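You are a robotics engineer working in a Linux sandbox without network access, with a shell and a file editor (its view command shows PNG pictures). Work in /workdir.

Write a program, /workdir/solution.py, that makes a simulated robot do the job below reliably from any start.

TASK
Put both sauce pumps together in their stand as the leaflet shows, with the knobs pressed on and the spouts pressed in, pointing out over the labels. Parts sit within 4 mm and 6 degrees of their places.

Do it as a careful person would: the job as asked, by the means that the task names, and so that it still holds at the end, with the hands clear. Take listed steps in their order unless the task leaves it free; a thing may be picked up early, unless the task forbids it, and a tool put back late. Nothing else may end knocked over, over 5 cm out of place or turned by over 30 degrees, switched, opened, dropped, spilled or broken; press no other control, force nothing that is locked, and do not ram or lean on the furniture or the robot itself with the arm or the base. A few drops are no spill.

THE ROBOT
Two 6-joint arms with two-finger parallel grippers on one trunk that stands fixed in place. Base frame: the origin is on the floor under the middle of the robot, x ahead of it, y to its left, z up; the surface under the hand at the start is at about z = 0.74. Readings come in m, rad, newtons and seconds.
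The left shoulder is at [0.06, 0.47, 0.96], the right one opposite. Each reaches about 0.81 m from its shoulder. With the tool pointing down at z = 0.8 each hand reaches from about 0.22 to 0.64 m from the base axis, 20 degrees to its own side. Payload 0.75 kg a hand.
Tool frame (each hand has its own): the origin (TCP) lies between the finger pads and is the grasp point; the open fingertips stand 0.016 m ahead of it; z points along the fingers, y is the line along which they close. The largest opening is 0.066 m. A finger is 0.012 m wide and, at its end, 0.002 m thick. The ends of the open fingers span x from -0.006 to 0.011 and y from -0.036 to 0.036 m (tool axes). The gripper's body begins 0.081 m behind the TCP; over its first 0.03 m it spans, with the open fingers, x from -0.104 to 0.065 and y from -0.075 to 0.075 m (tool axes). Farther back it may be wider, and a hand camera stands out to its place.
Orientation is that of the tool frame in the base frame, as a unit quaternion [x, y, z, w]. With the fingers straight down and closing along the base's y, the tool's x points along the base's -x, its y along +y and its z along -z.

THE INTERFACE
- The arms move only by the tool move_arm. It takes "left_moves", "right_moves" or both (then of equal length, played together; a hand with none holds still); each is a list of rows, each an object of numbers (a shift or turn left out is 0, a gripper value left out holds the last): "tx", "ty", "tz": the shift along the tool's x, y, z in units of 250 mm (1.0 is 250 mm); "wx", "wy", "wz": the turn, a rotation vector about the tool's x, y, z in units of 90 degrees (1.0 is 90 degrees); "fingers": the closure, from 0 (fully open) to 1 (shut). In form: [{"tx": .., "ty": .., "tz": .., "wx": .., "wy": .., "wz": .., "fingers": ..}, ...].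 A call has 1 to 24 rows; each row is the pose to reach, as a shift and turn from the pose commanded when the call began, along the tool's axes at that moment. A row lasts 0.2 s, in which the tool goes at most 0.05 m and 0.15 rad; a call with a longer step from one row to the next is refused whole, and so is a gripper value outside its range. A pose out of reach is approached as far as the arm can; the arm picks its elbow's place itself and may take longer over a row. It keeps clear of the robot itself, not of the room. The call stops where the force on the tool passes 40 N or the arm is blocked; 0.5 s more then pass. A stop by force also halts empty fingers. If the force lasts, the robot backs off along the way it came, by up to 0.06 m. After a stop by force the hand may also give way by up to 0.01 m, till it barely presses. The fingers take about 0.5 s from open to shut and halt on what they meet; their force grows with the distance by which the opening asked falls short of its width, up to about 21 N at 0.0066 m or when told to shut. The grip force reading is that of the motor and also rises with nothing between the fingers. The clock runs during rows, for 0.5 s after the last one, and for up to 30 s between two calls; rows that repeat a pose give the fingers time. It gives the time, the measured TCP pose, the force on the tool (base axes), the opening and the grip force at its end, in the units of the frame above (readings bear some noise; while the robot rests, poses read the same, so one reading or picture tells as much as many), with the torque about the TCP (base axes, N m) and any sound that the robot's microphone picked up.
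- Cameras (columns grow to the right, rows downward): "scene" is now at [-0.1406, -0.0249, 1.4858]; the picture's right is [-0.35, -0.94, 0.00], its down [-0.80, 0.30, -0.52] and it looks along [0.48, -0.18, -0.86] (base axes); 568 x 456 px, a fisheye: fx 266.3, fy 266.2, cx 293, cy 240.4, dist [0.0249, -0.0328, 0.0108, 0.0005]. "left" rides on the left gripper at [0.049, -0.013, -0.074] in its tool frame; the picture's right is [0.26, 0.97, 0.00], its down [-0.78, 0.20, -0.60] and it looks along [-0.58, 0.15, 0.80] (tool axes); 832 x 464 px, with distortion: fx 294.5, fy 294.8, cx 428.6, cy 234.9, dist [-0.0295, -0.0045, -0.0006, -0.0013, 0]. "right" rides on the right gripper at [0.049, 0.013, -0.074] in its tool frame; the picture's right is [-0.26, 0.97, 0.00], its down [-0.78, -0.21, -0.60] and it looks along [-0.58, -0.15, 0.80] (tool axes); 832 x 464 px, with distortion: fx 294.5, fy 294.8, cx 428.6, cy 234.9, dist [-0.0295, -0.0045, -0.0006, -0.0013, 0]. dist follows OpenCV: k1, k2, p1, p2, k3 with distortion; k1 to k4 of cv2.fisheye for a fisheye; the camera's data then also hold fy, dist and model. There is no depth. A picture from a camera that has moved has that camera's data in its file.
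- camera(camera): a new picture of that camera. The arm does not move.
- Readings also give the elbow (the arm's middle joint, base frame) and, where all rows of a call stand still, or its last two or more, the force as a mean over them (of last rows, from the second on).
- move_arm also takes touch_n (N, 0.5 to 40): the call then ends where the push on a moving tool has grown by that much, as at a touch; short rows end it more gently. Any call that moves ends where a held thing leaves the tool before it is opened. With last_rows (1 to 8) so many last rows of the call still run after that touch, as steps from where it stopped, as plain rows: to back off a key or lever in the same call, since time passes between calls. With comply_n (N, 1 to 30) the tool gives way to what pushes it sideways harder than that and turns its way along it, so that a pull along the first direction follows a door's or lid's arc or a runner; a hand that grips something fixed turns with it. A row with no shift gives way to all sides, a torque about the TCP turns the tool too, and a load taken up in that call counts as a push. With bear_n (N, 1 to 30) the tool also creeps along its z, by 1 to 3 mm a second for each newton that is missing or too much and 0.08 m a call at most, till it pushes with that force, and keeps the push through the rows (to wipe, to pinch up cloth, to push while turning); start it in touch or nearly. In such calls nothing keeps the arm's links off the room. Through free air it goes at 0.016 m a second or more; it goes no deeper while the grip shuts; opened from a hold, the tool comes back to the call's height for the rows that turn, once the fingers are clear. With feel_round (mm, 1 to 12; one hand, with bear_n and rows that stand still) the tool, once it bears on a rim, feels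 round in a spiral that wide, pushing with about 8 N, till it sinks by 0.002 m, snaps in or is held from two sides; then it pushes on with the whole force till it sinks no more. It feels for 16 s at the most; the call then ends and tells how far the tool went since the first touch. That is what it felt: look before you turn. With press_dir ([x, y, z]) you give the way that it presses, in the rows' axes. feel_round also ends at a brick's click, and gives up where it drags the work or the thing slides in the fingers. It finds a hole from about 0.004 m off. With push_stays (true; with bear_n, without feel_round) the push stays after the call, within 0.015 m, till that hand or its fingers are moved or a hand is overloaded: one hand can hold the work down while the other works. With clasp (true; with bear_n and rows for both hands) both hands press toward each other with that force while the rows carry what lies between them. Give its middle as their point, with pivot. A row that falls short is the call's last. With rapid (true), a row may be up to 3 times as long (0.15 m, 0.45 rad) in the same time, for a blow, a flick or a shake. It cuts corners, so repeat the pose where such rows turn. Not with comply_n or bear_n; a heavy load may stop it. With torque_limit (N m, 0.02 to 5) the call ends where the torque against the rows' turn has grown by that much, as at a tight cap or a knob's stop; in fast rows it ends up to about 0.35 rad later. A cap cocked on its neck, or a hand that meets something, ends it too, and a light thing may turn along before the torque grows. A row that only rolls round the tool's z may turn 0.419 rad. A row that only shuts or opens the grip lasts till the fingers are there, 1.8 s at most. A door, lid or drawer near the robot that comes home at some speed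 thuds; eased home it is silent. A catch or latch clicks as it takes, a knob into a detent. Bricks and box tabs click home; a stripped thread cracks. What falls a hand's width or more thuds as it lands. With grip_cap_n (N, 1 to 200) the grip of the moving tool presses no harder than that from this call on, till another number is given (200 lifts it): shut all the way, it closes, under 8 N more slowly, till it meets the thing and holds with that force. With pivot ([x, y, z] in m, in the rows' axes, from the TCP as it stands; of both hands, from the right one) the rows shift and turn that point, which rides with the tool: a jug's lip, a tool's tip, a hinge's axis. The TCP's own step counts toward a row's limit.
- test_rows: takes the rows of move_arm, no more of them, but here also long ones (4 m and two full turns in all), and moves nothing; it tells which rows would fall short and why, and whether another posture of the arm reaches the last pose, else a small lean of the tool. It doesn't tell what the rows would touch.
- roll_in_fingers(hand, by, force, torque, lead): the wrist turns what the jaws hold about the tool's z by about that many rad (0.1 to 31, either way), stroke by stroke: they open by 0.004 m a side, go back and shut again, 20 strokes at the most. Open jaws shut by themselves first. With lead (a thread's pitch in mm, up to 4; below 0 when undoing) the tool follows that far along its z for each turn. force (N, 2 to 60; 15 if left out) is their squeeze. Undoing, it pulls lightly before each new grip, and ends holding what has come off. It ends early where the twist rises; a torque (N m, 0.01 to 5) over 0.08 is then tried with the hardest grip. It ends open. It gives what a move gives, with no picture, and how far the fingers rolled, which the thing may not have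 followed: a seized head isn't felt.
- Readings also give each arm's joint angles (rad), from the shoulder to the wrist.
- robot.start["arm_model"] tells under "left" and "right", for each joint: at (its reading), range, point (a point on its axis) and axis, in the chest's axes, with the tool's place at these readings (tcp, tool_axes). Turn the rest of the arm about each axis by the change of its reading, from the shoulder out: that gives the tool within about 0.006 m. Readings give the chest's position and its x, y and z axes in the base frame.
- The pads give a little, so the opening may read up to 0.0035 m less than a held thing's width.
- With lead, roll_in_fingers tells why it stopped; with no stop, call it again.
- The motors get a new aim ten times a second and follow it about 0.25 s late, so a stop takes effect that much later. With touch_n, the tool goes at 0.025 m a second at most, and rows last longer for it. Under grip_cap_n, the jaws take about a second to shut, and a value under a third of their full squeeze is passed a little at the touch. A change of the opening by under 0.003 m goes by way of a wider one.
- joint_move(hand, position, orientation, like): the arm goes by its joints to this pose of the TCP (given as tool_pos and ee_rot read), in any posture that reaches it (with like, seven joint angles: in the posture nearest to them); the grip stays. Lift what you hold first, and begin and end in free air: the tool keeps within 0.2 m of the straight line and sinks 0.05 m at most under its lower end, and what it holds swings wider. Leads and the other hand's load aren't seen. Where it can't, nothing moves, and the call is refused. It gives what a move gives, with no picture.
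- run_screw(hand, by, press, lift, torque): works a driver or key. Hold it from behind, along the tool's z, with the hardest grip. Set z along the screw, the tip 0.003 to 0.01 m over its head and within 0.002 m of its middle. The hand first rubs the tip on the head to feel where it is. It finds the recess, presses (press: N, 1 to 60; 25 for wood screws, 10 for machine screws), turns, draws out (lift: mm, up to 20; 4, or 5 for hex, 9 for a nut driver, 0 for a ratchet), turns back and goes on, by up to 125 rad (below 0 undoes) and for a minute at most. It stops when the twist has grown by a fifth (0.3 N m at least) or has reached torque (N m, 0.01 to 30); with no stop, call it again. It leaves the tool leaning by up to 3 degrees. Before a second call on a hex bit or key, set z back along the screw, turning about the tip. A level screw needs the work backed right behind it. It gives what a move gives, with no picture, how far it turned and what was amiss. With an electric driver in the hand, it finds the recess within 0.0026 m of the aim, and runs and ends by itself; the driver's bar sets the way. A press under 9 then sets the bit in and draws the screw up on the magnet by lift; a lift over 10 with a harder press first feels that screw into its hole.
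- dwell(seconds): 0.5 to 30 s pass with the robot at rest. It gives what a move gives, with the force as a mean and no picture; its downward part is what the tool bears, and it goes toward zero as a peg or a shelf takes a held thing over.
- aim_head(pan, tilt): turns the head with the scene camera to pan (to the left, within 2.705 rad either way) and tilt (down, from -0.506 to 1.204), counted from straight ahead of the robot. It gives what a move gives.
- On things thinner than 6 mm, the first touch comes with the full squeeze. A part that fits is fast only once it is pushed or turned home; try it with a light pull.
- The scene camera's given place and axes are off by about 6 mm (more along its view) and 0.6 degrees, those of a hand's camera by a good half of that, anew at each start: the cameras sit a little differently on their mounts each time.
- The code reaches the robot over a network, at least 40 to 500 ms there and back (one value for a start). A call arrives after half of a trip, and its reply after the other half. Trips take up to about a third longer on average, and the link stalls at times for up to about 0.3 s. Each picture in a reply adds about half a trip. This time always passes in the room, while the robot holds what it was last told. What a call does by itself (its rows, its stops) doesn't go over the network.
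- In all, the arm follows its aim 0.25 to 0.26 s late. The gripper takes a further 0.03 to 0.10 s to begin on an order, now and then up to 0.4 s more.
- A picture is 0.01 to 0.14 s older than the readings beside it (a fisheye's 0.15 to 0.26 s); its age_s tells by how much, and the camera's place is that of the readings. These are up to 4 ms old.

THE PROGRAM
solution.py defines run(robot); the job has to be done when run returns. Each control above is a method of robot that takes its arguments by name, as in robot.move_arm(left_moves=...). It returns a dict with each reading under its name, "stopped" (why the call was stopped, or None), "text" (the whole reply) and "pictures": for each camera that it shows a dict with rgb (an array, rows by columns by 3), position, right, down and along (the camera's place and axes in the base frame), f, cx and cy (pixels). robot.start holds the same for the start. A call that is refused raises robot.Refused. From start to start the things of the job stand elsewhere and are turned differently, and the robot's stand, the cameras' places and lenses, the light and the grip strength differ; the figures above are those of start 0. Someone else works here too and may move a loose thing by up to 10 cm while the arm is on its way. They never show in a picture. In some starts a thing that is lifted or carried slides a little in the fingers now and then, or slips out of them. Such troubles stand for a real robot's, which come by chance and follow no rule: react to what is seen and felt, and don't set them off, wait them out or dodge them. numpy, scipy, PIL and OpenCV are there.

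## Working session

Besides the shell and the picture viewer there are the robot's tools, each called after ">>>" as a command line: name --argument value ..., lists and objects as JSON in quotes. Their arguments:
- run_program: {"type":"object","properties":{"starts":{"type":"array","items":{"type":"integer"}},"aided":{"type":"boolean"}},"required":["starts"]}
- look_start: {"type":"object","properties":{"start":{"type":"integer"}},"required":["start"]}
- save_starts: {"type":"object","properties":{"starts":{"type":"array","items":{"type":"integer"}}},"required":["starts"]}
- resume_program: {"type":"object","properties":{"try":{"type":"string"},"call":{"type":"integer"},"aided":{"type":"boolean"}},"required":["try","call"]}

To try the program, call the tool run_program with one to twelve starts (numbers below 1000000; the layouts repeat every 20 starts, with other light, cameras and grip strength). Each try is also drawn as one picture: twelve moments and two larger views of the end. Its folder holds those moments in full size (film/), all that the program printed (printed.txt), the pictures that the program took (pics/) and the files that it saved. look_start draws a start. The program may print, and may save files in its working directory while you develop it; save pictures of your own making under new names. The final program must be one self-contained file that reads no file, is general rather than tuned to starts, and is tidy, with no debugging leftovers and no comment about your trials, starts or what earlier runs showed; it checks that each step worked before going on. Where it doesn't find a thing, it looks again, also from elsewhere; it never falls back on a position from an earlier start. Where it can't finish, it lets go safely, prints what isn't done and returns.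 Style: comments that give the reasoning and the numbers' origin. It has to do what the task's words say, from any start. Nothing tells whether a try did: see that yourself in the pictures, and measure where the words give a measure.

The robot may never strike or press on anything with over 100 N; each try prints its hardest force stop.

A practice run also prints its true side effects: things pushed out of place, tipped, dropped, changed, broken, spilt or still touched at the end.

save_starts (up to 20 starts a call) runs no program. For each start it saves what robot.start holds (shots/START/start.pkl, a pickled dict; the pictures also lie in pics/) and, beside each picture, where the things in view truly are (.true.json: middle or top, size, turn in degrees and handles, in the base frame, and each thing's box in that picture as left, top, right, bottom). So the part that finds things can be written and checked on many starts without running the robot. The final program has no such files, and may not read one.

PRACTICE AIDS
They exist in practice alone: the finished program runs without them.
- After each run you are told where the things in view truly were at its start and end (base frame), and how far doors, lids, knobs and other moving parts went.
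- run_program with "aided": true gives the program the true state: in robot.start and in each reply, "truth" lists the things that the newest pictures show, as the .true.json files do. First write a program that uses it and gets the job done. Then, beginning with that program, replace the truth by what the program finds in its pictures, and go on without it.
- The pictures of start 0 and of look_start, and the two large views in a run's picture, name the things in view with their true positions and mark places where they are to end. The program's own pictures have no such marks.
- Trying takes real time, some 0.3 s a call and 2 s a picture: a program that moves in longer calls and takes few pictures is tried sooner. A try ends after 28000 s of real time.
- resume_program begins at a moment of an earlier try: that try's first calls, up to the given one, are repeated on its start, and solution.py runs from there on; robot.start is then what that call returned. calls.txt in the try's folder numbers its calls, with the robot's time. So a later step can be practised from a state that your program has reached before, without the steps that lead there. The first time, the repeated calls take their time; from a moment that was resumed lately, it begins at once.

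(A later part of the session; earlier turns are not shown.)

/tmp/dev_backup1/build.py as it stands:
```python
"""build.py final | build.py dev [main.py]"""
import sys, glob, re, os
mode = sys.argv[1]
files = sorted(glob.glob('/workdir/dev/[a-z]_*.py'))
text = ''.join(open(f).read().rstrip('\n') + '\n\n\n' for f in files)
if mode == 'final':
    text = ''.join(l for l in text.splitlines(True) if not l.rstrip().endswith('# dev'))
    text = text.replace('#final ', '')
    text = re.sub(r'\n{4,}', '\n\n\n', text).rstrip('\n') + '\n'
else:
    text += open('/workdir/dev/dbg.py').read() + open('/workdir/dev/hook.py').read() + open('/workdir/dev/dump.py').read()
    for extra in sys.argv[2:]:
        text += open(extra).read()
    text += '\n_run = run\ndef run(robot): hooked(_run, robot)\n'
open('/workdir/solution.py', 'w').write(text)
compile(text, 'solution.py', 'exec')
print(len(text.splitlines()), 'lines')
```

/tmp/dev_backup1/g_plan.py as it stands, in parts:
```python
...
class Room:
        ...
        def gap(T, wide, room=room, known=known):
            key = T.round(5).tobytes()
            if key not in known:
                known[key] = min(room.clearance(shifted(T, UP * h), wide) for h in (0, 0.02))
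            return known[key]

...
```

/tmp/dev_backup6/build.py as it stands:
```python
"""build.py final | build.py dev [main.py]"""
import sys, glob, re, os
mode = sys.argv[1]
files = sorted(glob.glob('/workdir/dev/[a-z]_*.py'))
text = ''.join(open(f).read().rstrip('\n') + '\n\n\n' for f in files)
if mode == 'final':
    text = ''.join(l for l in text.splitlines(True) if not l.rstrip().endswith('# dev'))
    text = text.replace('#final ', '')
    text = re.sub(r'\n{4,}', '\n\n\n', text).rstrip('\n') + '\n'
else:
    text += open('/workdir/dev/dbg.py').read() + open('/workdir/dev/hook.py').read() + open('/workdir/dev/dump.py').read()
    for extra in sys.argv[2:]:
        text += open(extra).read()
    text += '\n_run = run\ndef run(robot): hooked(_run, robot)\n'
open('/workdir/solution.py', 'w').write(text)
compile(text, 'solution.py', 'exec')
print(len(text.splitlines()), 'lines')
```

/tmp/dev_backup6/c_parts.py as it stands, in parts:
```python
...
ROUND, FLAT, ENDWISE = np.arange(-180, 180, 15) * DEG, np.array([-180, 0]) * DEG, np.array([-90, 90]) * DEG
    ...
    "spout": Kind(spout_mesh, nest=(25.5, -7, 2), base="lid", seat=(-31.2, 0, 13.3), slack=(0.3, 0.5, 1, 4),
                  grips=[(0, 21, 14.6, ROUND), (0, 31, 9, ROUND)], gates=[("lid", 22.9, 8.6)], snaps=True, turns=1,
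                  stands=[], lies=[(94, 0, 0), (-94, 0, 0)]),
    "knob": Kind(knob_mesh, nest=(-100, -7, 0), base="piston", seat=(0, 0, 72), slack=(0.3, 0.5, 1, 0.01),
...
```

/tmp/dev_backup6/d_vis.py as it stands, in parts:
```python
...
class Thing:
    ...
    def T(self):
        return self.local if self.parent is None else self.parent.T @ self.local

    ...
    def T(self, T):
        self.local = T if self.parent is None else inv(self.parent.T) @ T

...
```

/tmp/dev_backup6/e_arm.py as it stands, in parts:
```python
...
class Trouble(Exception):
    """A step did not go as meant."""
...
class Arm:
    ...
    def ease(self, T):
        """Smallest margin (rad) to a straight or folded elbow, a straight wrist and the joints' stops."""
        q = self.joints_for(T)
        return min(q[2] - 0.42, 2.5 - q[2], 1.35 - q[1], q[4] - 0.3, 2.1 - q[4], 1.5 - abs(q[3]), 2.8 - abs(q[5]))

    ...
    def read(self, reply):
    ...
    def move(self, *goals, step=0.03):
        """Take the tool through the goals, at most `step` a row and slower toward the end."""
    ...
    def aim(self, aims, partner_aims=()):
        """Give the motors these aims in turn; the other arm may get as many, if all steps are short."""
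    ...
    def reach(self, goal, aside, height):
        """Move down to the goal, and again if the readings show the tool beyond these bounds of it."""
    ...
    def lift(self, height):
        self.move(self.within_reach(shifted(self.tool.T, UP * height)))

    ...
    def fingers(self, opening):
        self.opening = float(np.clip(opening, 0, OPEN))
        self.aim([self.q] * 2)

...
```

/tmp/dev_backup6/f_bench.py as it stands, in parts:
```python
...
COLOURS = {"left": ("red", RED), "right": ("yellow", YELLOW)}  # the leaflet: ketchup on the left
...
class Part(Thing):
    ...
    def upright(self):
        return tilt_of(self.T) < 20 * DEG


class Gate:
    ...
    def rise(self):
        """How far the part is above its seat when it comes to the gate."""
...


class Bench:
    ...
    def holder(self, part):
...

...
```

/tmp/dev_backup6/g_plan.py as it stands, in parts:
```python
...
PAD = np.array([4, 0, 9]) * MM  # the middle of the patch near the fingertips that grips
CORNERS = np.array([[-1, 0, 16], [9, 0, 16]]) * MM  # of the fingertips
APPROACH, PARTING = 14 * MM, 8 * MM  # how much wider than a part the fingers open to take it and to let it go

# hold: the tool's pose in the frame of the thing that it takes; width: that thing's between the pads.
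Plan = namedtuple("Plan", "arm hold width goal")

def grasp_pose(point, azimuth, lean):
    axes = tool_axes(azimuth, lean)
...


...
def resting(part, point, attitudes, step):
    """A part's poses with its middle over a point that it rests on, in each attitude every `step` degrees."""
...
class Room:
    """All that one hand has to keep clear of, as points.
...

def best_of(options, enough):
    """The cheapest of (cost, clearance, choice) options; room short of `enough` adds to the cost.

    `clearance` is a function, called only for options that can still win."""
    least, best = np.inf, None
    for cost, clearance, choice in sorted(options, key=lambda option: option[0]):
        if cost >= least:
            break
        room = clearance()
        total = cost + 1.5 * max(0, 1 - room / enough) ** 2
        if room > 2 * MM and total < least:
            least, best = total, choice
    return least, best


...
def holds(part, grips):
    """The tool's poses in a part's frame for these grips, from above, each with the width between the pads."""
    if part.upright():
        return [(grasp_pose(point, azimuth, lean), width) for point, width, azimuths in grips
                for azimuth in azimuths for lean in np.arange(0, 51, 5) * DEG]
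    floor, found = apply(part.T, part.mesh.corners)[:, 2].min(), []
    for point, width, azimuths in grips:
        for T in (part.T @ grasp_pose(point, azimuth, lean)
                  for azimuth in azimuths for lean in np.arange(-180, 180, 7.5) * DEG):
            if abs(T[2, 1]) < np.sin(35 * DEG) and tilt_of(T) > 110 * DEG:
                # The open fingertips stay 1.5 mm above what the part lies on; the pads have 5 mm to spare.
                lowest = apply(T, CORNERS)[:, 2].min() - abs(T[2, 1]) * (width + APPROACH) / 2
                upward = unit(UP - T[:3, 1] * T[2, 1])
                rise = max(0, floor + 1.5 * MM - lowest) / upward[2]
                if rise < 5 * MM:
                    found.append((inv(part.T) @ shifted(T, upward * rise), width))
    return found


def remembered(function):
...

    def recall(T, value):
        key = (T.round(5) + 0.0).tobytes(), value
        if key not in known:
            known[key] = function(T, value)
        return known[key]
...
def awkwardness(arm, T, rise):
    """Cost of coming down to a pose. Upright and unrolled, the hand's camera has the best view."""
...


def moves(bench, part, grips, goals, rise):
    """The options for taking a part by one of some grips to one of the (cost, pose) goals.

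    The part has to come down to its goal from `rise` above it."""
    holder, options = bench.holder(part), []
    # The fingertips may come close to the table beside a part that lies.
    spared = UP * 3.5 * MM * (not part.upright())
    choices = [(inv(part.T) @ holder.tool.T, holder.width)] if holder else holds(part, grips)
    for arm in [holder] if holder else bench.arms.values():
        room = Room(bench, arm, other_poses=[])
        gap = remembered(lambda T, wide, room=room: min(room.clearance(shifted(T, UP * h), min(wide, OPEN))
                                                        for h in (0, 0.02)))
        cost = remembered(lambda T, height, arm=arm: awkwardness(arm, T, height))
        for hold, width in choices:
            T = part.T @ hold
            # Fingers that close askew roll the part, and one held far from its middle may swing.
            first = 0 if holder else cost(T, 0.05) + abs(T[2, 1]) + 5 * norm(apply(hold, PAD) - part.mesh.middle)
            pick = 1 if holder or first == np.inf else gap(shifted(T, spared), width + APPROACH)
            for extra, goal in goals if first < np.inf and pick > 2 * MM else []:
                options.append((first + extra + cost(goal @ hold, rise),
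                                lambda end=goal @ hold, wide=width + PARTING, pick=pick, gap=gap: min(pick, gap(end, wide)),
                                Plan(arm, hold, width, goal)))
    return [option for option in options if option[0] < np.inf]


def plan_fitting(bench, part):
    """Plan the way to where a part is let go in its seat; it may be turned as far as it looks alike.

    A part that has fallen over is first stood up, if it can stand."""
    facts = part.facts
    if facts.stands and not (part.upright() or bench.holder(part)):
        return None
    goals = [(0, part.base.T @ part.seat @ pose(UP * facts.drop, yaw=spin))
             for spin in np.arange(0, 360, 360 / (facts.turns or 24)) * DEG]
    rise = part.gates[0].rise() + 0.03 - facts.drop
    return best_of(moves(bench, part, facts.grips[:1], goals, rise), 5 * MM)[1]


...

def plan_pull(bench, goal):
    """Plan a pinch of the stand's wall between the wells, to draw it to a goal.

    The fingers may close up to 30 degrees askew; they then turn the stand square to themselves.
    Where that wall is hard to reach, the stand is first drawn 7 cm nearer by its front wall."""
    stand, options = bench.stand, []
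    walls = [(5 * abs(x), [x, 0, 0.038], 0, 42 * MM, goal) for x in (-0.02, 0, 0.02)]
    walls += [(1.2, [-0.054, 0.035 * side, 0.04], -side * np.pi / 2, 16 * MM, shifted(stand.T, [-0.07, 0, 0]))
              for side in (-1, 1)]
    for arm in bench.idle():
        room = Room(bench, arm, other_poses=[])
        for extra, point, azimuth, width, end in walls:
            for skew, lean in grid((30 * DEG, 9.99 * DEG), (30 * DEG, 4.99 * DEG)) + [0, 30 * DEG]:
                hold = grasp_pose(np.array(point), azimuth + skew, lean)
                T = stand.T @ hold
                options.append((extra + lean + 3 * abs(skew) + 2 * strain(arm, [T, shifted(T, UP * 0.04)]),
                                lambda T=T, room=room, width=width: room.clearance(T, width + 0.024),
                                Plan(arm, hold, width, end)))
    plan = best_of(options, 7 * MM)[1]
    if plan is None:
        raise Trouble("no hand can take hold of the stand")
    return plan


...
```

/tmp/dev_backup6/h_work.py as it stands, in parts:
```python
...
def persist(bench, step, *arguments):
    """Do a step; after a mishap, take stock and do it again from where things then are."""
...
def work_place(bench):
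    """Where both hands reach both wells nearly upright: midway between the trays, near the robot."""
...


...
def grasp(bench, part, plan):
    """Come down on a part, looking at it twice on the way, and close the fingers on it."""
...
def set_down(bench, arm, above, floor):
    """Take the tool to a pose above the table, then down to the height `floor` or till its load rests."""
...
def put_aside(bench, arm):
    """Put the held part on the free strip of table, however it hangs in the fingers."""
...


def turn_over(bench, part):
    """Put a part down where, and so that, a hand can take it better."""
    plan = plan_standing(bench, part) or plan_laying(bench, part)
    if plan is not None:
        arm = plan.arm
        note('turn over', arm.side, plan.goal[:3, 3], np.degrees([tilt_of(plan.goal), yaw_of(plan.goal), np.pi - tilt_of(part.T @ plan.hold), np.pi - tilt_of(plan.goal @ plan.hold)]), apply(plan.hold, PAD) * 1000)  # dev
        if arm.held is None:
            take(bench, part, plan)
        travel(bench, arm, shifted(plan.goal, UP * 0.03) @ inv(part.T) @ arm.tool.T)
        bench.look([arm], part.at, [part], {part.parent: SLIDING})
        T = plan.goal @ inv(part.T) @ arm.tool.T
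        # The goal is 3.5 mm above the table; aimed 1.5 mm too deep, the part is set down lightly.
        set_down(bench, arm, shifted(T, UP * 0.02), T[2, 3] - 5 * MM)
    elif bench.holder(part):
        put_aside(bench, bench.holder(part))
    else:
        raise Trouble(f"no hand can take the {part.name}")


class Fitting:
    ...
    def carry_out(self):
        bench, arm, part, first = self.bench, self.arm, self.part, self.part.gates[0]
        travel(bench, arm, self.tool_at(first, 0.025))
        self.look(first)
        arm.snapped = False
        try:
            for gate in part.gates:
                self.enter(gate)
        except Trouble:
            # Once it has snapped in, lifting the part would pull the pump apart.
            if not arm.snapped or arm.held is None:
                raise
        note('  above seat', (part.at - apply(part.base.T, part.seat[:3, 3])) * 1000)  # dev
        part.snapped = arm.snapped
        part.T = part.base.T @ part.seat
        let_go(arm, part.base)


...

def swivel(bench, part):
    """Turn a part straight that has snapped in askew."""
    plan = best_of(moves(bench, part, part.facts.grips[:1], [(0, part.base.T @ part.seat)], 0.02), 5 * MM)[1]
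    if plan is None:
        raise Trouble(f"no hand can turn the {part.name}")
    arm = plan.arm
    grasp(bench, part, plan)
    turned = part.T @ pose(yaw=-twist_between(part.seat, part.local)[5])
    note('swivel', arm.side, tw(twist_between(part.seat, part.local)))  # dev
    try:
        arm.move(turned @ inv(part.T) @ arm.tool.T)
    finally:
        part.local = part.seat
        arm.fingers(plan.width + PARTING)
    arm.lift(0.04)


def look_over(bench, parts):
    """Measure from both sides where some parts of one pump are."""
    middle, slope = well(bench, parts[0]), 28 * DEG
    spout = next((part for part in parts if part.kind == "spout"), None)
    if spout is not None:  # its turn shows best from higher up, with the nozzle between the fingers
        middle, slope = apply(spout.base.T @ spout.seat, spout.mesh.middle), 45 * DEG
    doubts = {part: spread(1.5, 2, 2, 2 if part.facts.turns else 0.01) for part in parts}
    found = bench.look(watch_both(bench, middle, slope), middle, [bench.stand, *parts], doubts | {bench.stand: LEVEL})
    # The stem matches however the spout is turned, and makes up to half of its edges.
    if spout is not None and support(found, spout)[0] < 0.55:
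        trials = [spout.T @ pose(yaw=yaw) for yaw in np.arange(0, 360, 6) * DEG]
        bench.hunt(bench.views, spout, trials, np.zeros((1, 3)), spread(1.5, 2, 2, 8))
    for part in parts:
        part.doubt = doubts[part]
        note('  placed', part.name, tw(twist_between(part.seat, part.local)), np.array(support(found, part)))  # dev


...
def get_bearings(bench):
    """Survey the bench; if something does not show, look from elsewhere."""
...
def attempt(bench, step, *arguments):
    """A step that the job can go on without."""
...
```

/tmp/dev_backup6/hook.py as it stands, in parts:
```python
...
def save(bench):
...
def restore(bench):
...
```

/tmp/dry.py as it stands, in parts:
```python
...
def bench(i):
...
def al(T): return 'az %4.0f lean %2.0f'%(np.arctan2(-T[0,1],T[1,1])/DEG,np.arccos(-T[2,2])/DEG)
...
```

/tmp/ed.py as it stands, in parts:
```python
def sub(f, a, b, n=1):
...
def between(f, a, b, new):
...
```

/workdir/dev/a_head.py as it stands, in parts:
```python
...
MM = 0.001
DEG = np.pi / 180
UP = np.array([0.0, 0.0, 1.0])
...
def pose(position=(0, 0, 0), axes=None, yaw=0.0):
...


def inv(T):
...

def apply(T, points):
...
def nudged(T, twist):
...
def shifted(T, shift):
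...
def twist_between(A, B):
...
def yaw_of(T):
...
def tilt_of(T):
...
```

View /tmp/top.png

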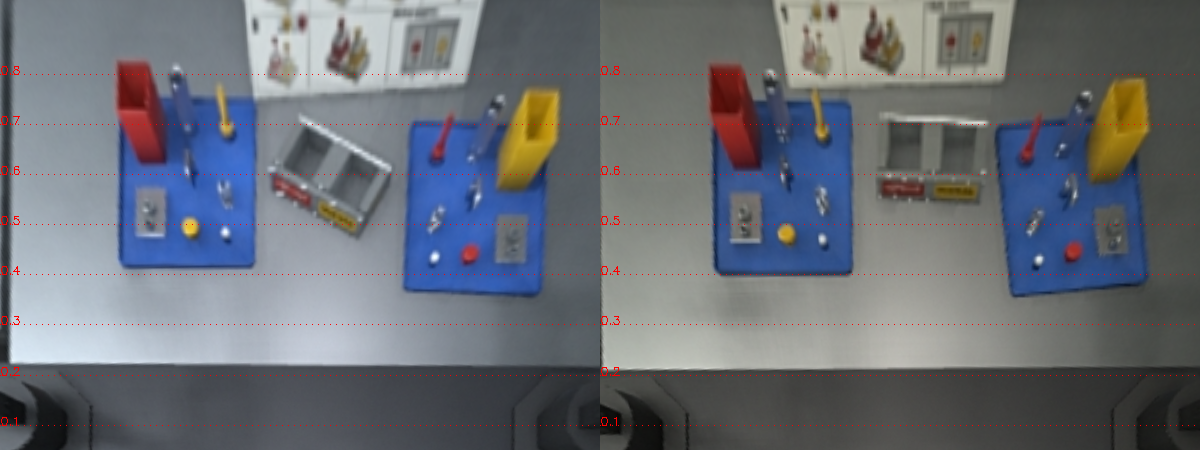

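```bash
cd /workdir; export OMP_NUM_THREADS=1; cat > /tmp/e51.py <<'EOF'
exec(open('/tmp/ed.py').read())
between('g_plan.py','def plan_fitting','def plan_pull','''def fitting_moves(bench, part):
    """The options for bringing a part to where it is let go in its seat, turned as far as it looks alike.

    A part that has fallen over is first stood up, if it can stand."""
    facts = part.facts
    if facts.stands and not (part.upright() or bench.holder(part)):
        return []
    goals = [(0, part.base.T @ part.seat @ pose(UP * facts.drop, yaw=spin))
             for spin in np.arange(0, 360, 360 / (facts.turns or 24)) * DEG]
    return moves(bench, part, facts.grips[:1], goals, part.gates[0].rise() + 0.03 - facts.drop)


def spare_spots(bench):
    """Places on the free strip of table: 65 mm before each tray, and before the stand, where both hands reach."""
    return [apply(tray.T, [-0.23, y, -4 * MM]) for tray in bench.trays.values() for y in (-0.05, 0.05)] \\
        + [apply(bench.stand.T, [-0.125, 0, 0])]


def spare_moves(bench, part, attitudes, step=15):
    """The options for putting a part on the free strip, turned by any multiple of `step` degrees."""
    goals = [(0, T) for spot in spare_spots(bench) for T in resting(part, spot + UP * HOVER, attitudes, step)]
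    return moves(bench, part, part.facts.grips, goals, 0.04)


def plan_fitting(bench, part):
    return best_of(fitting_moves(bench, part))[1]


def plan_standing(bench, part):
    return best_of(spare_moves(bench, part, part.facts.stands))[1]


def plan_laying(bench, part):
    """Plan to lay a part on the free strip so that a hand can then most easily bring it upright."""
    # What would come next is planned on a copy of the bench, with a copy of the part.
    later, twin = copy.copy(bench), copy.copy(part)
    later.parts, twin.parent = bench.parts | {(part.kind, part.side): twin}, None

    @remembered
    def sequel(goal):
        twin.local = shifted(goal, -UP * HOVER)
        options = fitting_moves(later, twin) or spare_moves(later, twin, part.facts.stands, 45)
        return min(best_of(options)[0], 10)  # with no way on, it may still come to lie better

    return best_of([(cost + sequel(plan.goal), clearance, plan)
                    for cost, clearance, plan in spare_moves(bench, part, part.facts.lies, 45)])[1]


''')
sub('g_plan.py','''    def recall(T, value):
        key = (T.round(5) + 0.0).tobytes(), value
        if key not in known:
            known[key] = function(T, value)''','''    def recall(T, *values):
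        key = (T.round(5) + 0.0).tobytes(), values
        if key not in known:
            known[key] = function(T, *values)''')
sub('g_plan.py','def best_of(options, enough):','def best_of(options, enough=5 * MM):')
sub('g_plan.py','''to let it go

''','''to let it go
HOVER = 3.5 * MM  # the fingertips may come this much closer to the table than to anything else

''')
sub('g_plan.py','''    # The fingertips may come close to the table beside a part that lies.
    spared = UP * 3.5 * MM * (not part.upright())''','''    spared = UP * HOVER * (not part.upright())''')
sub('g_plan.py','''        return [(grasp_pose(point, azimuth, lean), width) for point, width, azimuths in grips
                for azimuth in azimuths for lean in np.arange(0, 51, 5) * DEG]''','''        # A part that has strayed up against something may have to be taken off the pads' middle.
        sideways = (0, -3 * MM, 3 * MM) if part.parent is None else (0,)
        return [(grasp_pose(point, azimuth, lean) @ pose((x, 0, 0)), width) for point, width, azimuths in grips
                for azimuth in azimuths for lean in np.arange(0, 51, 5) * DEG for x in sideways]''')
sub('h_work.py',"0.02), 5 * MM)[1]","0.02))[1]")
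sub('h_work.py','''        # The goal is 3.5 mm above the table; aimed 1.5 mm too deep, the part is set down lightly.
        set_down(bench, arm, shifted(T, UP * 0.02), T[2, 3] - 5 * MM)''','''        # Aimed 1.5 mm too deep, the part is set down lightly.
        set_down(bench, arm, shifted(T, UP * 0.02), T[2, 3] - HOVER - 1.5 * MM)''')
EOF
python /tmp/e51.py
cat > /tmp/ballcov.py <<'EOF'
exec(open('/tmp/dry.py').read().split("if __name__")[0]); exec(open('/workdir/dev/h_work.py').read())
def note(*a): pass
b=bench(2); b.stand.T=work_place(b)
for k in ('jar','barrel'):
    for s in COLOURS: p=b.parts[k,s]; p.parent,p.local=p.base,p.seat
for side in COLOURS:
    part=b.parts['ball',side]; o=b.arms[side].outward; keep=part.parent,part.local
    for x,y in [(-154,-60),(-154,40),(154,-40),(-50,-119),(60,-119),(0,129),(-154,-119),(154,-119),(76,-75),(100,-99),(-95,-75)]:
        part.parent=None; part.local=part.tray.T@pose(np.array([x,y*o,0])*MM); t0=time.time()
        c,p=best_of(fitting_moves(b,part))
        print(side,x,y,round(c,2),p and (p.arm.side,al(part.T@p.hold),apply(p.hold,PAD)*1000,round(1000*Room(b,p.arm,[]).clearance(part.T@p.hold,.03),1)),'%.0fs'%(time.time()-t0),flush=True)
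    part.parent,part.local=keep
EOF
(timeout 500 python /tmp/ballcov.py > /tmp/o1.txt 2>&1 &); timeout 500 python /tmp/cov.py spout 16 1; cat /tmp/o1.txt
```

```text
   spout 0 left LLLL [-59.51 -14.86   7.45] tilt 94 axis az 148
   spout 1 left LLLL [24.98 88.46  7.45] tilt 94 axis az -45
   spout 2 right LLLL [119.96  26.33   7.45] tilt 94 axis az 101
   spout 0 right LLLL [-5.25  3.76  7.45] tilt 94 axis az 94
   spout 5 right - [-0.43 44.45  7.45] tilt 94 axis az -141
   spout 2 left LLLL [36.1  27.18  7.45] tilt 94 axis az 144
   spout 5 left LLLL [ 5.44 27.89  7.45] tilt 94 axis az 7
   spout 5 left LLLL [-28.28  32.77   7.45] tilt 94 axis az 149
   spout 2 left LLLL [55.61 47.85  7.45] tilt 94 axis az -74
left -154 -60 0.62 ('left', 'az   -0 lean 10', array([ 2.95,  0.  , 11.02]), np.float64(3.6)) 2s
left -154 40 0.69 ('left', 'az  -90 lean 10', array([ 0.  , -2.95, 11.02]), np.float64(3.8)) 3s
left 154 -40 inf None 0s
left -50 -119 0.78 ('left', 'az  -15 lean 15', array([ 2.8 , -0.75, 11.28]), np.float64(3.6)) 2s
left 60 -119 1.62 ('left', 'az  -15 lean 35', array([ 2.37, -0.64, 12.22]), np.float64(3.1)) 1s
left 0 129 0.53 ('left', 'az   -0 lean 10', array([ 2.95,  0.  , 11.02]), np.float64(3.6)) 2s
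left -154 -119 0.49 ('left', 'az  -45 lean 10', array([ 2.09, -2.09, 11.02]), np.float64(3.5)) 2s
left 154 -119 inf None 0s
left 76 -75 1.62 ('left', 'az   -0 lean 35', array([ 2.46,  0.  , 12.22]), np.float64(3.4)) 1s
left 100 -99 inf None 0s
left -95 -75 0.54 ('left', 'az  -30 lean 10', array([ 2.56, -1.48, 11.02]), np.float64(3.0)) 4s
right -154 -60 0.38 ('right', 'az    6 lean  0', array([ 0. ,  0. , 10.5]), np.float64(3.6)) 3s
right -154 40 0.38 ('right', 'az    6 lean  0', array([ 0. ,  0. , 10.5]), np.float64(3.5)) 2s
right 154 -40 inf None 1s
right -50 -119 0.49 ('right', 'az   96 lean  0', array([ 0. ,  0. , 10.5]), np.float64(2.7)) 3s
right 60 -119 0.65 ('right', 'az   21 lean 20', array([ 2.72,  0.73, 11.53]), np.float64(3.5)) 2s
right 0 129 0.32 ('right', 'az    6 lean  0', array([ 0. ,  0. , 10.5]), np.float64(3.7)) 3s
right -154 -119 0.32 ('right', 'az   36 lean  0', array([ 0. ,  0. , 10.5]), np.float64(3.7)) 3s
right 154 -119 inf None 1s
right 76 -75 0.66 ('right', 'az    6 lean 15', array([ 2.9 ,  0.  , 11.28]), np.float64(3.5)) 3s
right 100 -99 1.22 ('right', 'az   81 lean 15', array([ 0.75,  2.8 , 11.28]), np.float64(3.6)) 2s
right -95 -75 0.33 ('right', 'az   36 lean  0', array([ 0. ,  0. , 10.5]), np.float64(3.2)) 4s
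```

```bash
cd /workdir; export OMP_NUM_THREADS=1; cat > /tmp/sp5.py <<'EOF'
exec(open('/tmp/dry.py').read().split("if __name__")[0]); exec(open('/workdir/dev/h_work.py').read())
def note(*a): pass
b=bench(2); b.stand.T=work_place(b)
side=sys.argv[1]
part=b.parts['spout',side]
for p in b.parts.values():
    if p is part: break
    p.parent,p.local=p.base,p.seat
goal=part.base.T@part.seat
for arm in b.arms.values():
    room=Room(b,arm,[]); print(arm.side,'rows az, cols lean 0..70: cost/clearance')
    for az in range(-150,151,15):
        row=[]
        for lean in range(0,71,10):
            T=goal@grasp_pose(part.facts.grips[0][0],az*DEG,(lean-.01)*DEG); c=awkwardness(arm,T,.04)
            row.append('   .    ' if c==np.inf else '%.1f/%4.1f'%(c,1000*min(room.clearance(shifted(T,UP*h),.0226) for h in (0,.02))))
        print('%4d'%az,*row)
EOF
python /tmp/sp5.py left > /tmp/o1.txt & python /tmp/sp5.py right > /tmp/o2.txt; wait; paste /tmp/o1.txt /tmp/o2.txt
```

```text
left rows az, cols lean 0..70: cost/clearance	left rows az, cols lean 0..70: cost/clearance
-150 0.7/ 5.3 0.9/ 4.9    .        .        .        .        .        .    	-150    .        .        .        .        .        .        .        .    
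-135 0.7/ 5.3 0.6/ 3.5 0.6/ 0.7 0.6/ 0.5 0.6/ 0.4 0.8/ 0.4 1.0/ 0.2 1.2/ 0.3	-135    .        .        .        .        .        .        .        .    
-120 0.7/ 2.7 0.4/ 0.5 0.4/ 0.5 0.5/ 0.5 0.6/ 0.5 0.7/ 0.4 0.8/ 0.3 1.2/ 0.2	-120    .        .        .        .        .     1.3/-8.6 1.2/-8.5 1.3/-8.4
-105 0.7/ 3.3 0.2/ 2.7 0.3/ 2.5 0.4/ 2.6 0.6/ 2.9 0.7/ 3.3 1.2/ 3.5    .    	-105    .        .        .        .     0.7/-3.0 0.7/-8.3 0.9/-8.3    .    
 -90 0.7/ 4.2 0.2/ 4.3 0.3/ 4.3 0.4/ 4.0 0.5/ 3.9 0.8/ 4.2    .        .    	 -90    .        .        .     0.7/ 4.0 0.5/-6.5 0.7/-8.4 1.3/-8.6    .    
 -75    .     0.1/ 3.8 0.2/ 4.3 0.4/ 4.0 0.9/ 4.0 1.2/ 4.2    .        .    	 -75    .        .        .     0.4/ 4.0 0.5/-7.4 1.2/-8.6    .        .    
 -60    .     0.1/ 3.6 0.2/ 4.4 0.3/ 3.9    .        .        .        .    	 -60    .        .        .     0.3/ 3.9 0.6/-7.1    .        .        .    
 -45    .     0.1/ 4.9 0.2/ 4.4 0.3/ 4.0 1.0/ 4.0    .        .        .    	 -45    .        .        .     0.4/ 4.0 0.5/ 3.2 1.0/-1.9    .        .    
 -30 0.7/ 5.3 0.2/ 4.9 0.3/ 4.3 0.4/ 4.0 0.6/ 3.9 0.9/ 4.3    .        .    	 -30    .        .        .     0.8/ 4.0 0.5/ 3.9 0.6/ 3.1 1.2/-6.1    .    
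 -15 0.7/ 5.3 0.2/ 4.9 0.3/ 4.3 0.4/ 4.1 0.6/ 3.9 0.7/ 4.3 1.4/ 4.7    .    	 -15    .        .        .        .     0.9/ 3.9 0.7/ 4.3 0.9/ 4.7 1.4/ 5.6
   0 0.7/ 5.2 0.3/ 4.9 0.4/ 4.3 0.5/ 4.0 0.6/ 3.9 0.7/ 4.2 0.9/ 4.8 1.4/ 5.6	   0    .        .        .        .        .        .        .     1.5/ 5.6
  15 0.7/ 5.2 0.5/ 4.9 0.4/ 4.3 0.5/ 4.0 0.6/ 4.0 0.7/ 4.2 0.9/ 4.8 1.1/ 5.5	  15    .        .        .        .        .        .        .        .    
  30 0.7/ 5.3 0.8/ 4.9 0.9/ 4.4 0.9/ 3.9 1.0/ 4.0 1.2/ 4.2 1.3/ 4.8    .    	  30    .        .        .        .        .        .        .        .    
  45 0.7/ 4.2    .        .        .        .        .        .        .    	  45    .        .        .        .        .        .        .        .    
  60 0.8/ 0.7    .        .        .        .        .        .        .    	  60    .        .        .        .        .        .        .        .    
  75 0.8/ 3.3    .        .        .        .        .        .        .    	  75    .        .        .        .        .        .        .        .    
  90 0.8/ 4.2    .        .        .        .        .        .        .    	  90    .        .        .        .        .        .        .        .    
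 105    .        .        .        .        .        .        .        .    	 105    .        .        .        .        .        .        .        .    
 120    .        .        .        .        .        .        .        .    	 120    .        .        .        .        .        .        .        .    
 135    .        .        .        .        .        .        .        .    	 135    .        .        .        .        .        .        .        .    
 150 0.8/ 5.3    .        .        .        .        .        .        .    	 150    .        .        .        .        .        .        .        .    
right rows az, cols lean 0..70: cost/clearance	right rows az, cols lean 0..70: cost/clearance
-150 0.8/ 5.3    .        .        .        .        .        .        .    	-150 1.0/ 5.3    .        .        .        .        .        .        .    
-135    .        .        .        .        .        .        .        .    	-135    .        .        .        .        .        .        .        .    
-120    .        .        .        .        .        .        .        .    	-120    .        .        .        .        .        .        .        .    
-105    .        .        .        .        .        .        .        .    	-105 0.8/ 3.3 1.0/ 2.7 1.1/ 2.5 1.2/ 2.6    .        .        .        .    
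 -90 0.6/ 4.2    .        .        .        .        .        .        .    	 -90 0.4/ 4.2 0.5/ 4.3 0.6/ 4.3 0.9/ 4.0    .        .        .        .    
 -75 0.6/ 3.4    .        .        .        .        .        .        .    	 -75 0.3/ 3.4 0.4/ 3.8 0.5/ 4.3 0.6/ 4.0 1.0/-7.4 1.4/-8.6    .        .    
 -60 0.5/ 1.3    .        .        .        .        .        .        .    	 -60 0.3/ 1.3 0.4/ 3.6 0.5/ 4.4 0.6/ 3.9 0.7/-7.1 0.9/-7.9 1.2/-8.6 1.4/-8.2
 -45 0.5/ 4.3 0.8/ 4.9    .        .        .        .        .        .    	 -45 0.2/ 4.3 0.4/ 4.9 0.5/ 4.4 0.6/ 4.0 0.7/ 3.2 0.8/-1.9 0.9/-8.0 1.0/-8.1
 -30 0.5/ 5.3 0.6/ 4.9 0.6/ 4.3 0.7/ 4.0 0.8/ 3.9 0.9/ 4.3 1.2/ 4.7 1.4/ 5.6	 -30 0.2/ 5.3 0.3/ 4.9 0.4/ 4.3 0.5/ 4.0 0.6/ 3.9 0.8/ 3.1 0.9/-6.1 1.0/-7.9
 -15 0.5/ 5.3 0.3/ 4.9 0.4/ 4.3 0.5/ 4.1 0.6/ 3.9 0.7/ 4.3 0.8/ 4.7 1.0/ 5.6	 -15 0.2/ 5.3 0.3/ 4.9 0.4/ 4.3 0.5/ 4.1 0.6/ 3.9 0.7/ 4.3 0.9/ 4.7 1.2/ 5.6
   0 0.5/ 5.2 0.2/ 4.9 0.4/ 4.3 0.5/ 4.0 0.6/ 3.9 0.7/ 4.2 0.9/ 4.8 1.4/ 5.6	   0 0.1/ 5.2 0.2/ 4.9 0.4/ 4.3 0.5/ 4.0 0.6/ 3.9 0.7/ 4.2 1.3/ 4.8    .    
  15 0.4/ 5.2 0.2/ 4.9 0.3/ 4.3 0.4/ 4.0 0.6/ 4.0 0.7/ 4.2 1.4/ 4.8    .    	  15 0.1/ 5.2 0.2/ 4.9 0.3/ 4.3 0.4/ 4.0 0.6/ 4.0 1.2/ 4.2    .        .    
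  30 0.4/ 5.3 0.2/ 4.9 0.3/ 4.4 0.4/ 3.9 0.7/ 4.0 1.0/ 4.2    .        .    	  30 0.1/ 5.3 0.1/ 4.9 0.3/ 4.4 0.6/ 3.9 1.1/ 4.0    .        .        .    
  45 0.4/ 4.2 0.1/ 4.9 0.2/ 4.4 0.4/ 4.0 1.0/ 4.0    .        .        .    	  45 0.0/ 4.2 0.1/ 4.9 0.2/ 4.4 0.7/ 4.0    .        .        .        .    
  60 0.4/ 0.7 0.1/ 3.5 0.2/ 4.3 0.4/ 4.0    .        .        .        .    	  60 0.0/ 0.7 0.1/ 3.5 0.2/ 4.3 0.7/ 4.0    .        .        .        .    
  75 0.4/ 3.3 0.1/ 3.8 0.2/ 4.3 0.4/ 4.1 0.9/ 3.9 1.2/ 4.3    .        .    	  75 0.1/ 3.3 0.2/ 3.8 0.3/ 4.3 0.5/ 4.1 0.9/ 3.9    .        .        .    
  90 0.4/ 4.2 0.2/ 4.4 0.3/ 4.3 0.4/ 4.0 0.5/-2.4 0.8/-8.1    .        .    	  90 0.1/ 4.2 0.2/ 4.4 0.3/ 4.3 0.5/ 4.0 0.6/ 3.9 1.0/ 4.2    .        .    
 105 0.5/ 3.3 0.2/ 2.7 0.3/ 2.7 0.5/ 2.6 0.6/-2.6 0.7/-8.2 1.2/-8.3    .    	 105 0.1/ 3.3 0.3/ 2.7 0.4/ 2.7 0.5/ 2.6 0.6/ 2.7 0.7/ 3.4 1.1/ 3.7 1.6/ 3.8
 120 0.5/ 2.7 0.3/ 0.4 0.4/ 0.5 0.5/ 0.4 0.6/-2.6 0.7/-8.0 0.8/-8.7 1.2/-8.4	 120 0.2/ 2.7 0.3/ 0.4 0.4/ 0.5 0.5/ 0.4 0.6/ 0.4 0.7/ 0.3 0.9/ 0.3 1.1/ 0.2
 135 0.5/ 5.3 0.4/ 3.4 0.4/ 0.5 0.5/ 0.4 0.6/ 0.4 0.7/ 0.5 1.0/-8.3 1.2/-8.1	 135 0.2/ 5.3 0.3/ 3.4 0.4/ 0.5 0.5/ 0.4 0.7/ 0.4 0.8/ 0.5 0.9/ 0.3 1.0/ 0.2
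 150 0.5/ 5.3 0.7/ 4.9 0.8/ 3.3 1.0/ 0.4 1.2/ 0.1    .        .        .    	 150 0.3/ 5.3 0.4/ 4.9 0.5/ 3.3 0.6/ 0.4 0.7/ 0.1 0.8/ 0.0 0.9/-0.0 1.2/ 0.4
```

```bash
cd /workdir; export OMP_NUM_THREADS=1; cat > /tmp/e52.py <<'EOF'
exec(open('/tmp/ed.py').read())
between('g_plan.py','def fitting_moves','def spare_moves','''def fitting_moves(bench, part):
    """The options for bringing a part to where it is let go in its seat, turned as far as it looks alike.

    A part that has fallen over is first stood up, if it can stand."""
    facts = part.facts
    if facts.stands and not (part.upright() or bench.holder(part)):
        return []
    spins = [(0, spin) for spin in np.arange(0, 360, 360 / (facts.turns or 24))]
    # A spout that has lain is held from its side, so it may have to go in askew and be turned afterward.
    if part.kind == "spout" and part.parent is not part.tray:
        spins += [(0.3 + abs(spin) / 300, spin) for spin in (-90, -60, -30, 30, 60, 90)]
    goals = [(cost, part.base.T @ part.seat @ pose(UP * facts.drop, yaw=spin * DEG)) for cost, spin in spins]
    return moves(bench, part, facts.grips[:1], goals, part.gates[0].rise() + 0.03 - facts.drop)


def spare_spots(bench):
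    """Places on the free strip of table, 65 mm in front of the trays."""
    return [apply(tray.T, [-0.23, y, -4 * MM]) for tray in bench.trays.values() for y in (0, -0.07, 0.07)]


''')
sub('g_plan.py','''def moves(bench, part, grips, goals, rise):
    """The options for taking a part by one of some grips to one of the (cost, pose) goals.

    The part has to come down to its goal from `rise` above it."""''','''def moves(bench, part, grips, goals, rise, stages=()):
    """The options for taking a part by one of some grips to one of the (cost, pose) goals.

    The part has to pass the poses in `stages`, and to come down to its goal from `rise` above it."""''')
sub('g_plan.py','''            pick = 1 if holder or first == np.inf else gap(shifted(T, spared), width + APPROACH)
            for extra, goal in goals if first < np.inf and pick > 2 * MM else []:
                options.append((first + extra + cost(goal @ hold, rise),
                                lambda end=goal @ hold, wide=width + PARTING, pick=pick, gap=gap: min(pick, gap(end, wide)),
                                Plan(arm, hold, width, goal)))''','''            if first == np.inf:
                continue
            least = min([1 if holder else gap(shifted(T, spared), width + APPROACH)]
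                        + [gap(stage @ hold, width) for stage in stages])
            for extra, goal in goals if least > 2 * MM else []:
                end = functools.partial(gap, goal @ hold, width + PARTING)
                options.append((first + extra + cost(goal @ hold, rise),
                                lambda end=end, least=least: min(least, end()), Plan(arm, hold, width, goal)))''')
between('h_work.py','def swivel','def look_over','''def swivel(bench, part):
    """Turn a part straight that has snapped in askew."""
    def stages():
        yaw = twist_between(part.local, part.seat)[5]
        return [part.T @ pose(yaw=angle) for angle in np.linspace(0, yaw, int(abs(yaw) / (6 * DEG)) + 2)[1:]]

    plan = best_of(moves(bench, part, part.facts.grips[:1], [(0, part.base.T @ part.seat)], 0.02, stages()))[1]
    if plan is None:
        raise Trouble(f"no hand can turn the {part.name}")
    arm = plan.arm
    grasp(bench, part, plan)
    note('swivel', arm.side, tw(twist_between(part.seat, part.local)))  # dev
    try:
        arm.move(*[stage @ inv(part.T) @ arm.tool.T for stage in stages()])
    finally:
        part.local = part.seat
        arm.fingers(plan.width + PARTING)
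    arm.lift(0.04)


''')
sub('h_work.py','''        part.T = part.base.T @ part.seat
        let_go''','''        part.T = part.base.T @ part.seat @ pose(yaw=self.spin * (part.facts.turns == 1))
        let_go''')
EOF
python /tmp/e52.py; (timeout 400 python /tmp/cov.py spout 12 2 > /tmp/o1.txt 2>&1 &); timeout 400 python /tmp/cov.py spout 12 1; sleep 10; cat /tmp/o1.txt
```

```text
   spout 5 right - [-0.43 44.45  7.45] tilt 94 axis az -141
spout {'LF': 7, 'F': 4, '-': 1} 4s each
   spout 5 left - [ 76.99 -21.64   7.45] tilt 94 axis az -70
   spout 0 right - [ 12.88 -27.7    7.45] tilt 94 axis az 155
   spout 2 left - [93.46 -7.4   7.45] tilt 94 axis az -63
spout {'-': 3, 'F': 4, 'LF': 5} 3s each
```

```bash
cd /workdir; export OMP_NUM_THREADS=1; cat > /tmp/e53.py <<'EOF'
exec(open('/tmp/ed.py').read())
sub('c_parts.py','''grips=[(0, 21, 14.6, ROUND), (0, 31, 9, ROUND)], gates=[("lid", 22.9, 8.6)], snaps=True, turns=1,
                  stands=[], lies''','''grips=[(0, 21, 14.6, ROUND), (0, 13, 14.6, ROUND), (0, 32, 9, ROUND)],
                  gates=[("lid", 22.9, 8.6)], snaps=True, turns=1, stands=[], lies''')
EOF
python /tmp/e53.py
cat > /tmp/drop2.py <<'EOF'


_travel = travel
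RNG = [None]; TIPS = {}
def travel(bench, arm, goal):
    part = arm.held; rng = RNG[0]
    if part is not None and TIPS.get((part.kind, part.side)) is not None:
        tip = TIPS.pop((part.kind, part.side))
        for _ in range(40):
            a = rng.uniform(0, 6.28)
            if part.kind == 'jar' and tip > .2: a = yaw_of(part.T) + np.pi * rng.integers(2)
            T = nudged(arm.tool.T, np.r_[rng.normal(0, .004, 2), rng.uniform(0.0, .012), tip * np.cos(a), tip * np.sin(a), 0])
            if arm.ease(T) > 0 and Room(bench, arm).clearance(T, arm.gap, part) > 3 * MM:
                arm.move(T); break
        note('DROP', part.name, part.at * 1000, 'tilt', round(tilt_of(part.T) / DEG))
        arm.held = None; arm.fingers(arm.gap + 0.008); arm.aim([arm.q] * 3)
        arm.held = part; arm.fingers(0)
    _travel(bench, arm, goal)


def scenario():
    for f in sorted(os.listdir('/tmp/queue')):
        try: os.rename('/tmp/queue/' + f, '/tmp/queue_done/' + f); return eval(open('/tmp/queue_done/' + f).read())
        except OSError: pass


def run(robot):
    bench = Bench(robot); steps = SCEN or scenario(); note('SCENARIO', steps)
    RNG[0] = np.random.default_rng(int(robot.start['pictures']['scene']['rgb'].sum()) + SEED)
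    if not restore(bench): get_bearings(bench); bench.home = bench.stand.T; attempt(bench, pull_stand)
    save(bench); broken = set()
    for kind, side, tip in steps:
        side = {'l': 'left', 'r': 'right'}[side]; part = bench.parts[kind, side]; TIPS[kind, side] = tip
        if side in broken or part.done: continue
        try: persist(bench, assemble, part); print(kind, side, tip, 'ok')
        except Trouble as trouble:
            print(kind, side, tip, 'FAILED', trouble); note('FAILED', trouble)
            if bench.holder(part): put_aside(bench, bench.holder(part))
            if part.lost: del bench.parts[kind, side]
            if kind not in ('ball', 'spout', 'knob'): broken.add(side)
SCEN = None; SEED = 1
EOF
mkdir -p /tmp/queue /tmp/queue_done; rm -f /tmp/queue/*
echo "[('jar','l',None),('barrel','l',.45),('ball','l',.03),('spring','l',.05),('piston','l',.05),('lid','l',.05),('spout','l',.05),('knob','l',.05)]" > /tmp/queue/a
echo "[('jar','r',None),('barrel','r',.45),('ball','r',.03),('spring','r',.05),('piston','r',.05),('lid','r',.05),('spout','r',.05),('knob','r',.05)]" > /tmp/queue/b
python dev/build.py dev /tmp/drop2.py
```

```text
2237 lines
```

>>> run_program --starts '[48,50]' --aided true

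```text
start 48: the program ran to its end; ended at 958 s after 544 calls; force stops 0; side effects: none; picture: runs/027_start48/film.png
truly, at the start (base frame, m): pump stand middle [0.506, -0.03, 0.765], turned -93.0 degrees; red jar middle [0.66, 0.3, 0.791], turned -90.0 degrees; pump barrel middle [0.685, 0.225, 0.788], turned -90.0 degrees; valve ball middle [0.465, 0.15, 0.762], turned -90.0 degrees; pump spring middle [0.54, 0.15, 0.762], turned -90.0 degrees; red piston middle [0.64, -0.242, 0.784], turned -92.0 degrees; pump lid middle [0.515, 0.3, 0.756], turned -90.0 degrees; yellow jar middle [0.62, -0.391, 0.791], turned -92.0 degrees; pump barrel middle [0.647, -0.317, 0.788], turned -92.0 degrees; valve ball middle [0.43, -0.235, 0.762], turned -92.0 degrees; pump spring middle [0.505, -0.237, 0.762], turned -92.0 degrees; yellow piston middle [0.675, 0.15, 0.784], turned -90.0 degrees; pump lid middle [0.475, -0.387, 0.756], turned -92.0 degrees; pump spout middle [0.579, 0.218, 0.77], turned -90.0 degrees; red knob middle [0.438, -0.303, 0.756], turned -92.0 degrees; pump spout middle [0.541, -0.307, 0.77], turned -92.0 degrees
truly, at the end (base frame, m): pump stand middle [0.409, -0.045, 0.765], turned -92.0 degrees; red jar middle [0.66, 0.3, 0.791], turned -90.0 degrees; pump barrel middle [0.685, 0.225, 0.788], turned -90.0 degrees; valve ball middle [0.465, 0.15, 0.762], turned -90.0 degrees; pump spring middle [0.54, 0.15, 0.762], turned -90.0 degrees; red piston middle [0.639, -0.242, 0.784], turned -92.0 degrees; pump lid middle [0.515, 0.3, 0.756], turned -90.0 degrees; yellow jar middle [0.406, -0.096, 0.795], turned -92.0 degrees; yellow piston middle [0.407, -0.096, 0.85], turned 178.0 degrees; pump lid middle [0.406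, -0.095, 0.848], turned -92.0 degrees; pump spout middle [0.579, 0.218, 0.77], turned -90.0 degrees; red knob middle [0.437, -0.304, 0.756], turned -92.0 degrees; pump spout middle [0.547, -0.302, 0.75], turned -130.0 degrees; yellow knob middle [0.407, -0.096, 0.894], turned -175.0 degrees; sauce pump set parts tray middle [0.537, -0.319, 0.762], turned -92.0 degrees; sauce pump set parts tray middle [0.575, 0.23, 0.762], turned -90.0 degrees
jar right None ok
barrel right 0.45 ok
ball right 0.03 ok
spring right 0.05 ok
piston right 0.05 ok
lid right 0.05 ok
spout right 0.05 FAILED no hand can take the spout of the yellow pump
knob right 0.05 ok

start 50: the program ran to its end; ended at 1084 s after 596 calls; force stops 0; side effects: none; picture: runs/027_start50/film.png
truly, at the start (base frame, m): pump stand middle [0.497, -0.036, 0.765], turned -95.0 degrees; red jar middle [0.65, 0.302, 0.791], turned -90.0 degrees; pump barrel middle [0.676, 0.228, 0.788], turned -90.0 degrees; valve ball middle [0.456, 0.151, 0.762], turned -90.0 degrees; pump spring middle [0.531, 0.151, 0.762], turned -90.0 degrees; red piston middle [0.661, -0.248, 0.784], turned -97.0 degrees; pump lid middle [0.505, 0.301, 0.756], turned -90.0 degrees; yellow jar middle [0.629, -0.395, 0.791], turned -97.0 degrees; pump barrel middle [0.663, -0.324, 0.788], turned -97.0 degrees; valve ball middle [0.453, -0.224, 0.762], turned -97.0 degrees; pump spring middle [0.527, -0.233, 0.762], turned -97.0 degrees; yellow piston middle [0.666, 0.153, 0.784], turned -90.0 degrees; pump lid middle [0.485, -0.379, 0.756], turned -97.0 degrees; pump spout middle [0.569, 0.22, 0.77], turned -90.0 degrees; red knob middle [0.455, -0.293, 0.756], turned -97.0 degrees; pump spout middle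 [0.558, -0.305, 0.77], turned -97.0 degrees
truly, at the end (base frame, m): pump stand middle [0.385, -0.034, 0.765], turned -90.0 degrees; red jar middle [0.385, 0.015, 0.795], turned -90.0 degrees; red piston middle [0.386, 0.015, 0.85], turned 6.0 degrees; pump lid middle [0.386, 0.015, 0.848], turned -90.0 degrees; yellow jar middle [0.629, -0.395, 0.791], turned -97.0 degrees; valve ball middle [0.452, -0.224, 0.762], turned -97.0 degrees; pump spring middle [0.527, -0.233, 0.762], turned -96.0 degrees; yellow piston middle [0.666, 0.152, 0.784], turned -90.0 degrees; pump lid middle [0.485, -0.379, 0.756], turned -97.0 degrees; pump spout middle [0.356, 0.036, 0.873], turned 178.0 degrees; red knob middle [0.386, 0.015, 0.894], turned 55.0 degrees; yellow knob middle [0.466, 0.219, 0.756], turned -90.0 degrees; sauce pump set parts tray middle [0.553, -0.316, 0.762], turned -97.0 degrees; sauce pump set parts tray middle [0.565, 0.232, 0.762], turned -90.0 degrees
jar left None ok
barrel left 0.45 ok
ball left 0.03 ok
spring left 0.05 ok
piston left 0.05 ok
lid left 0.05 ok
spout left 0.05 FAILED no hand can turn the spout of the red pump
knob left 0.05 ok
```

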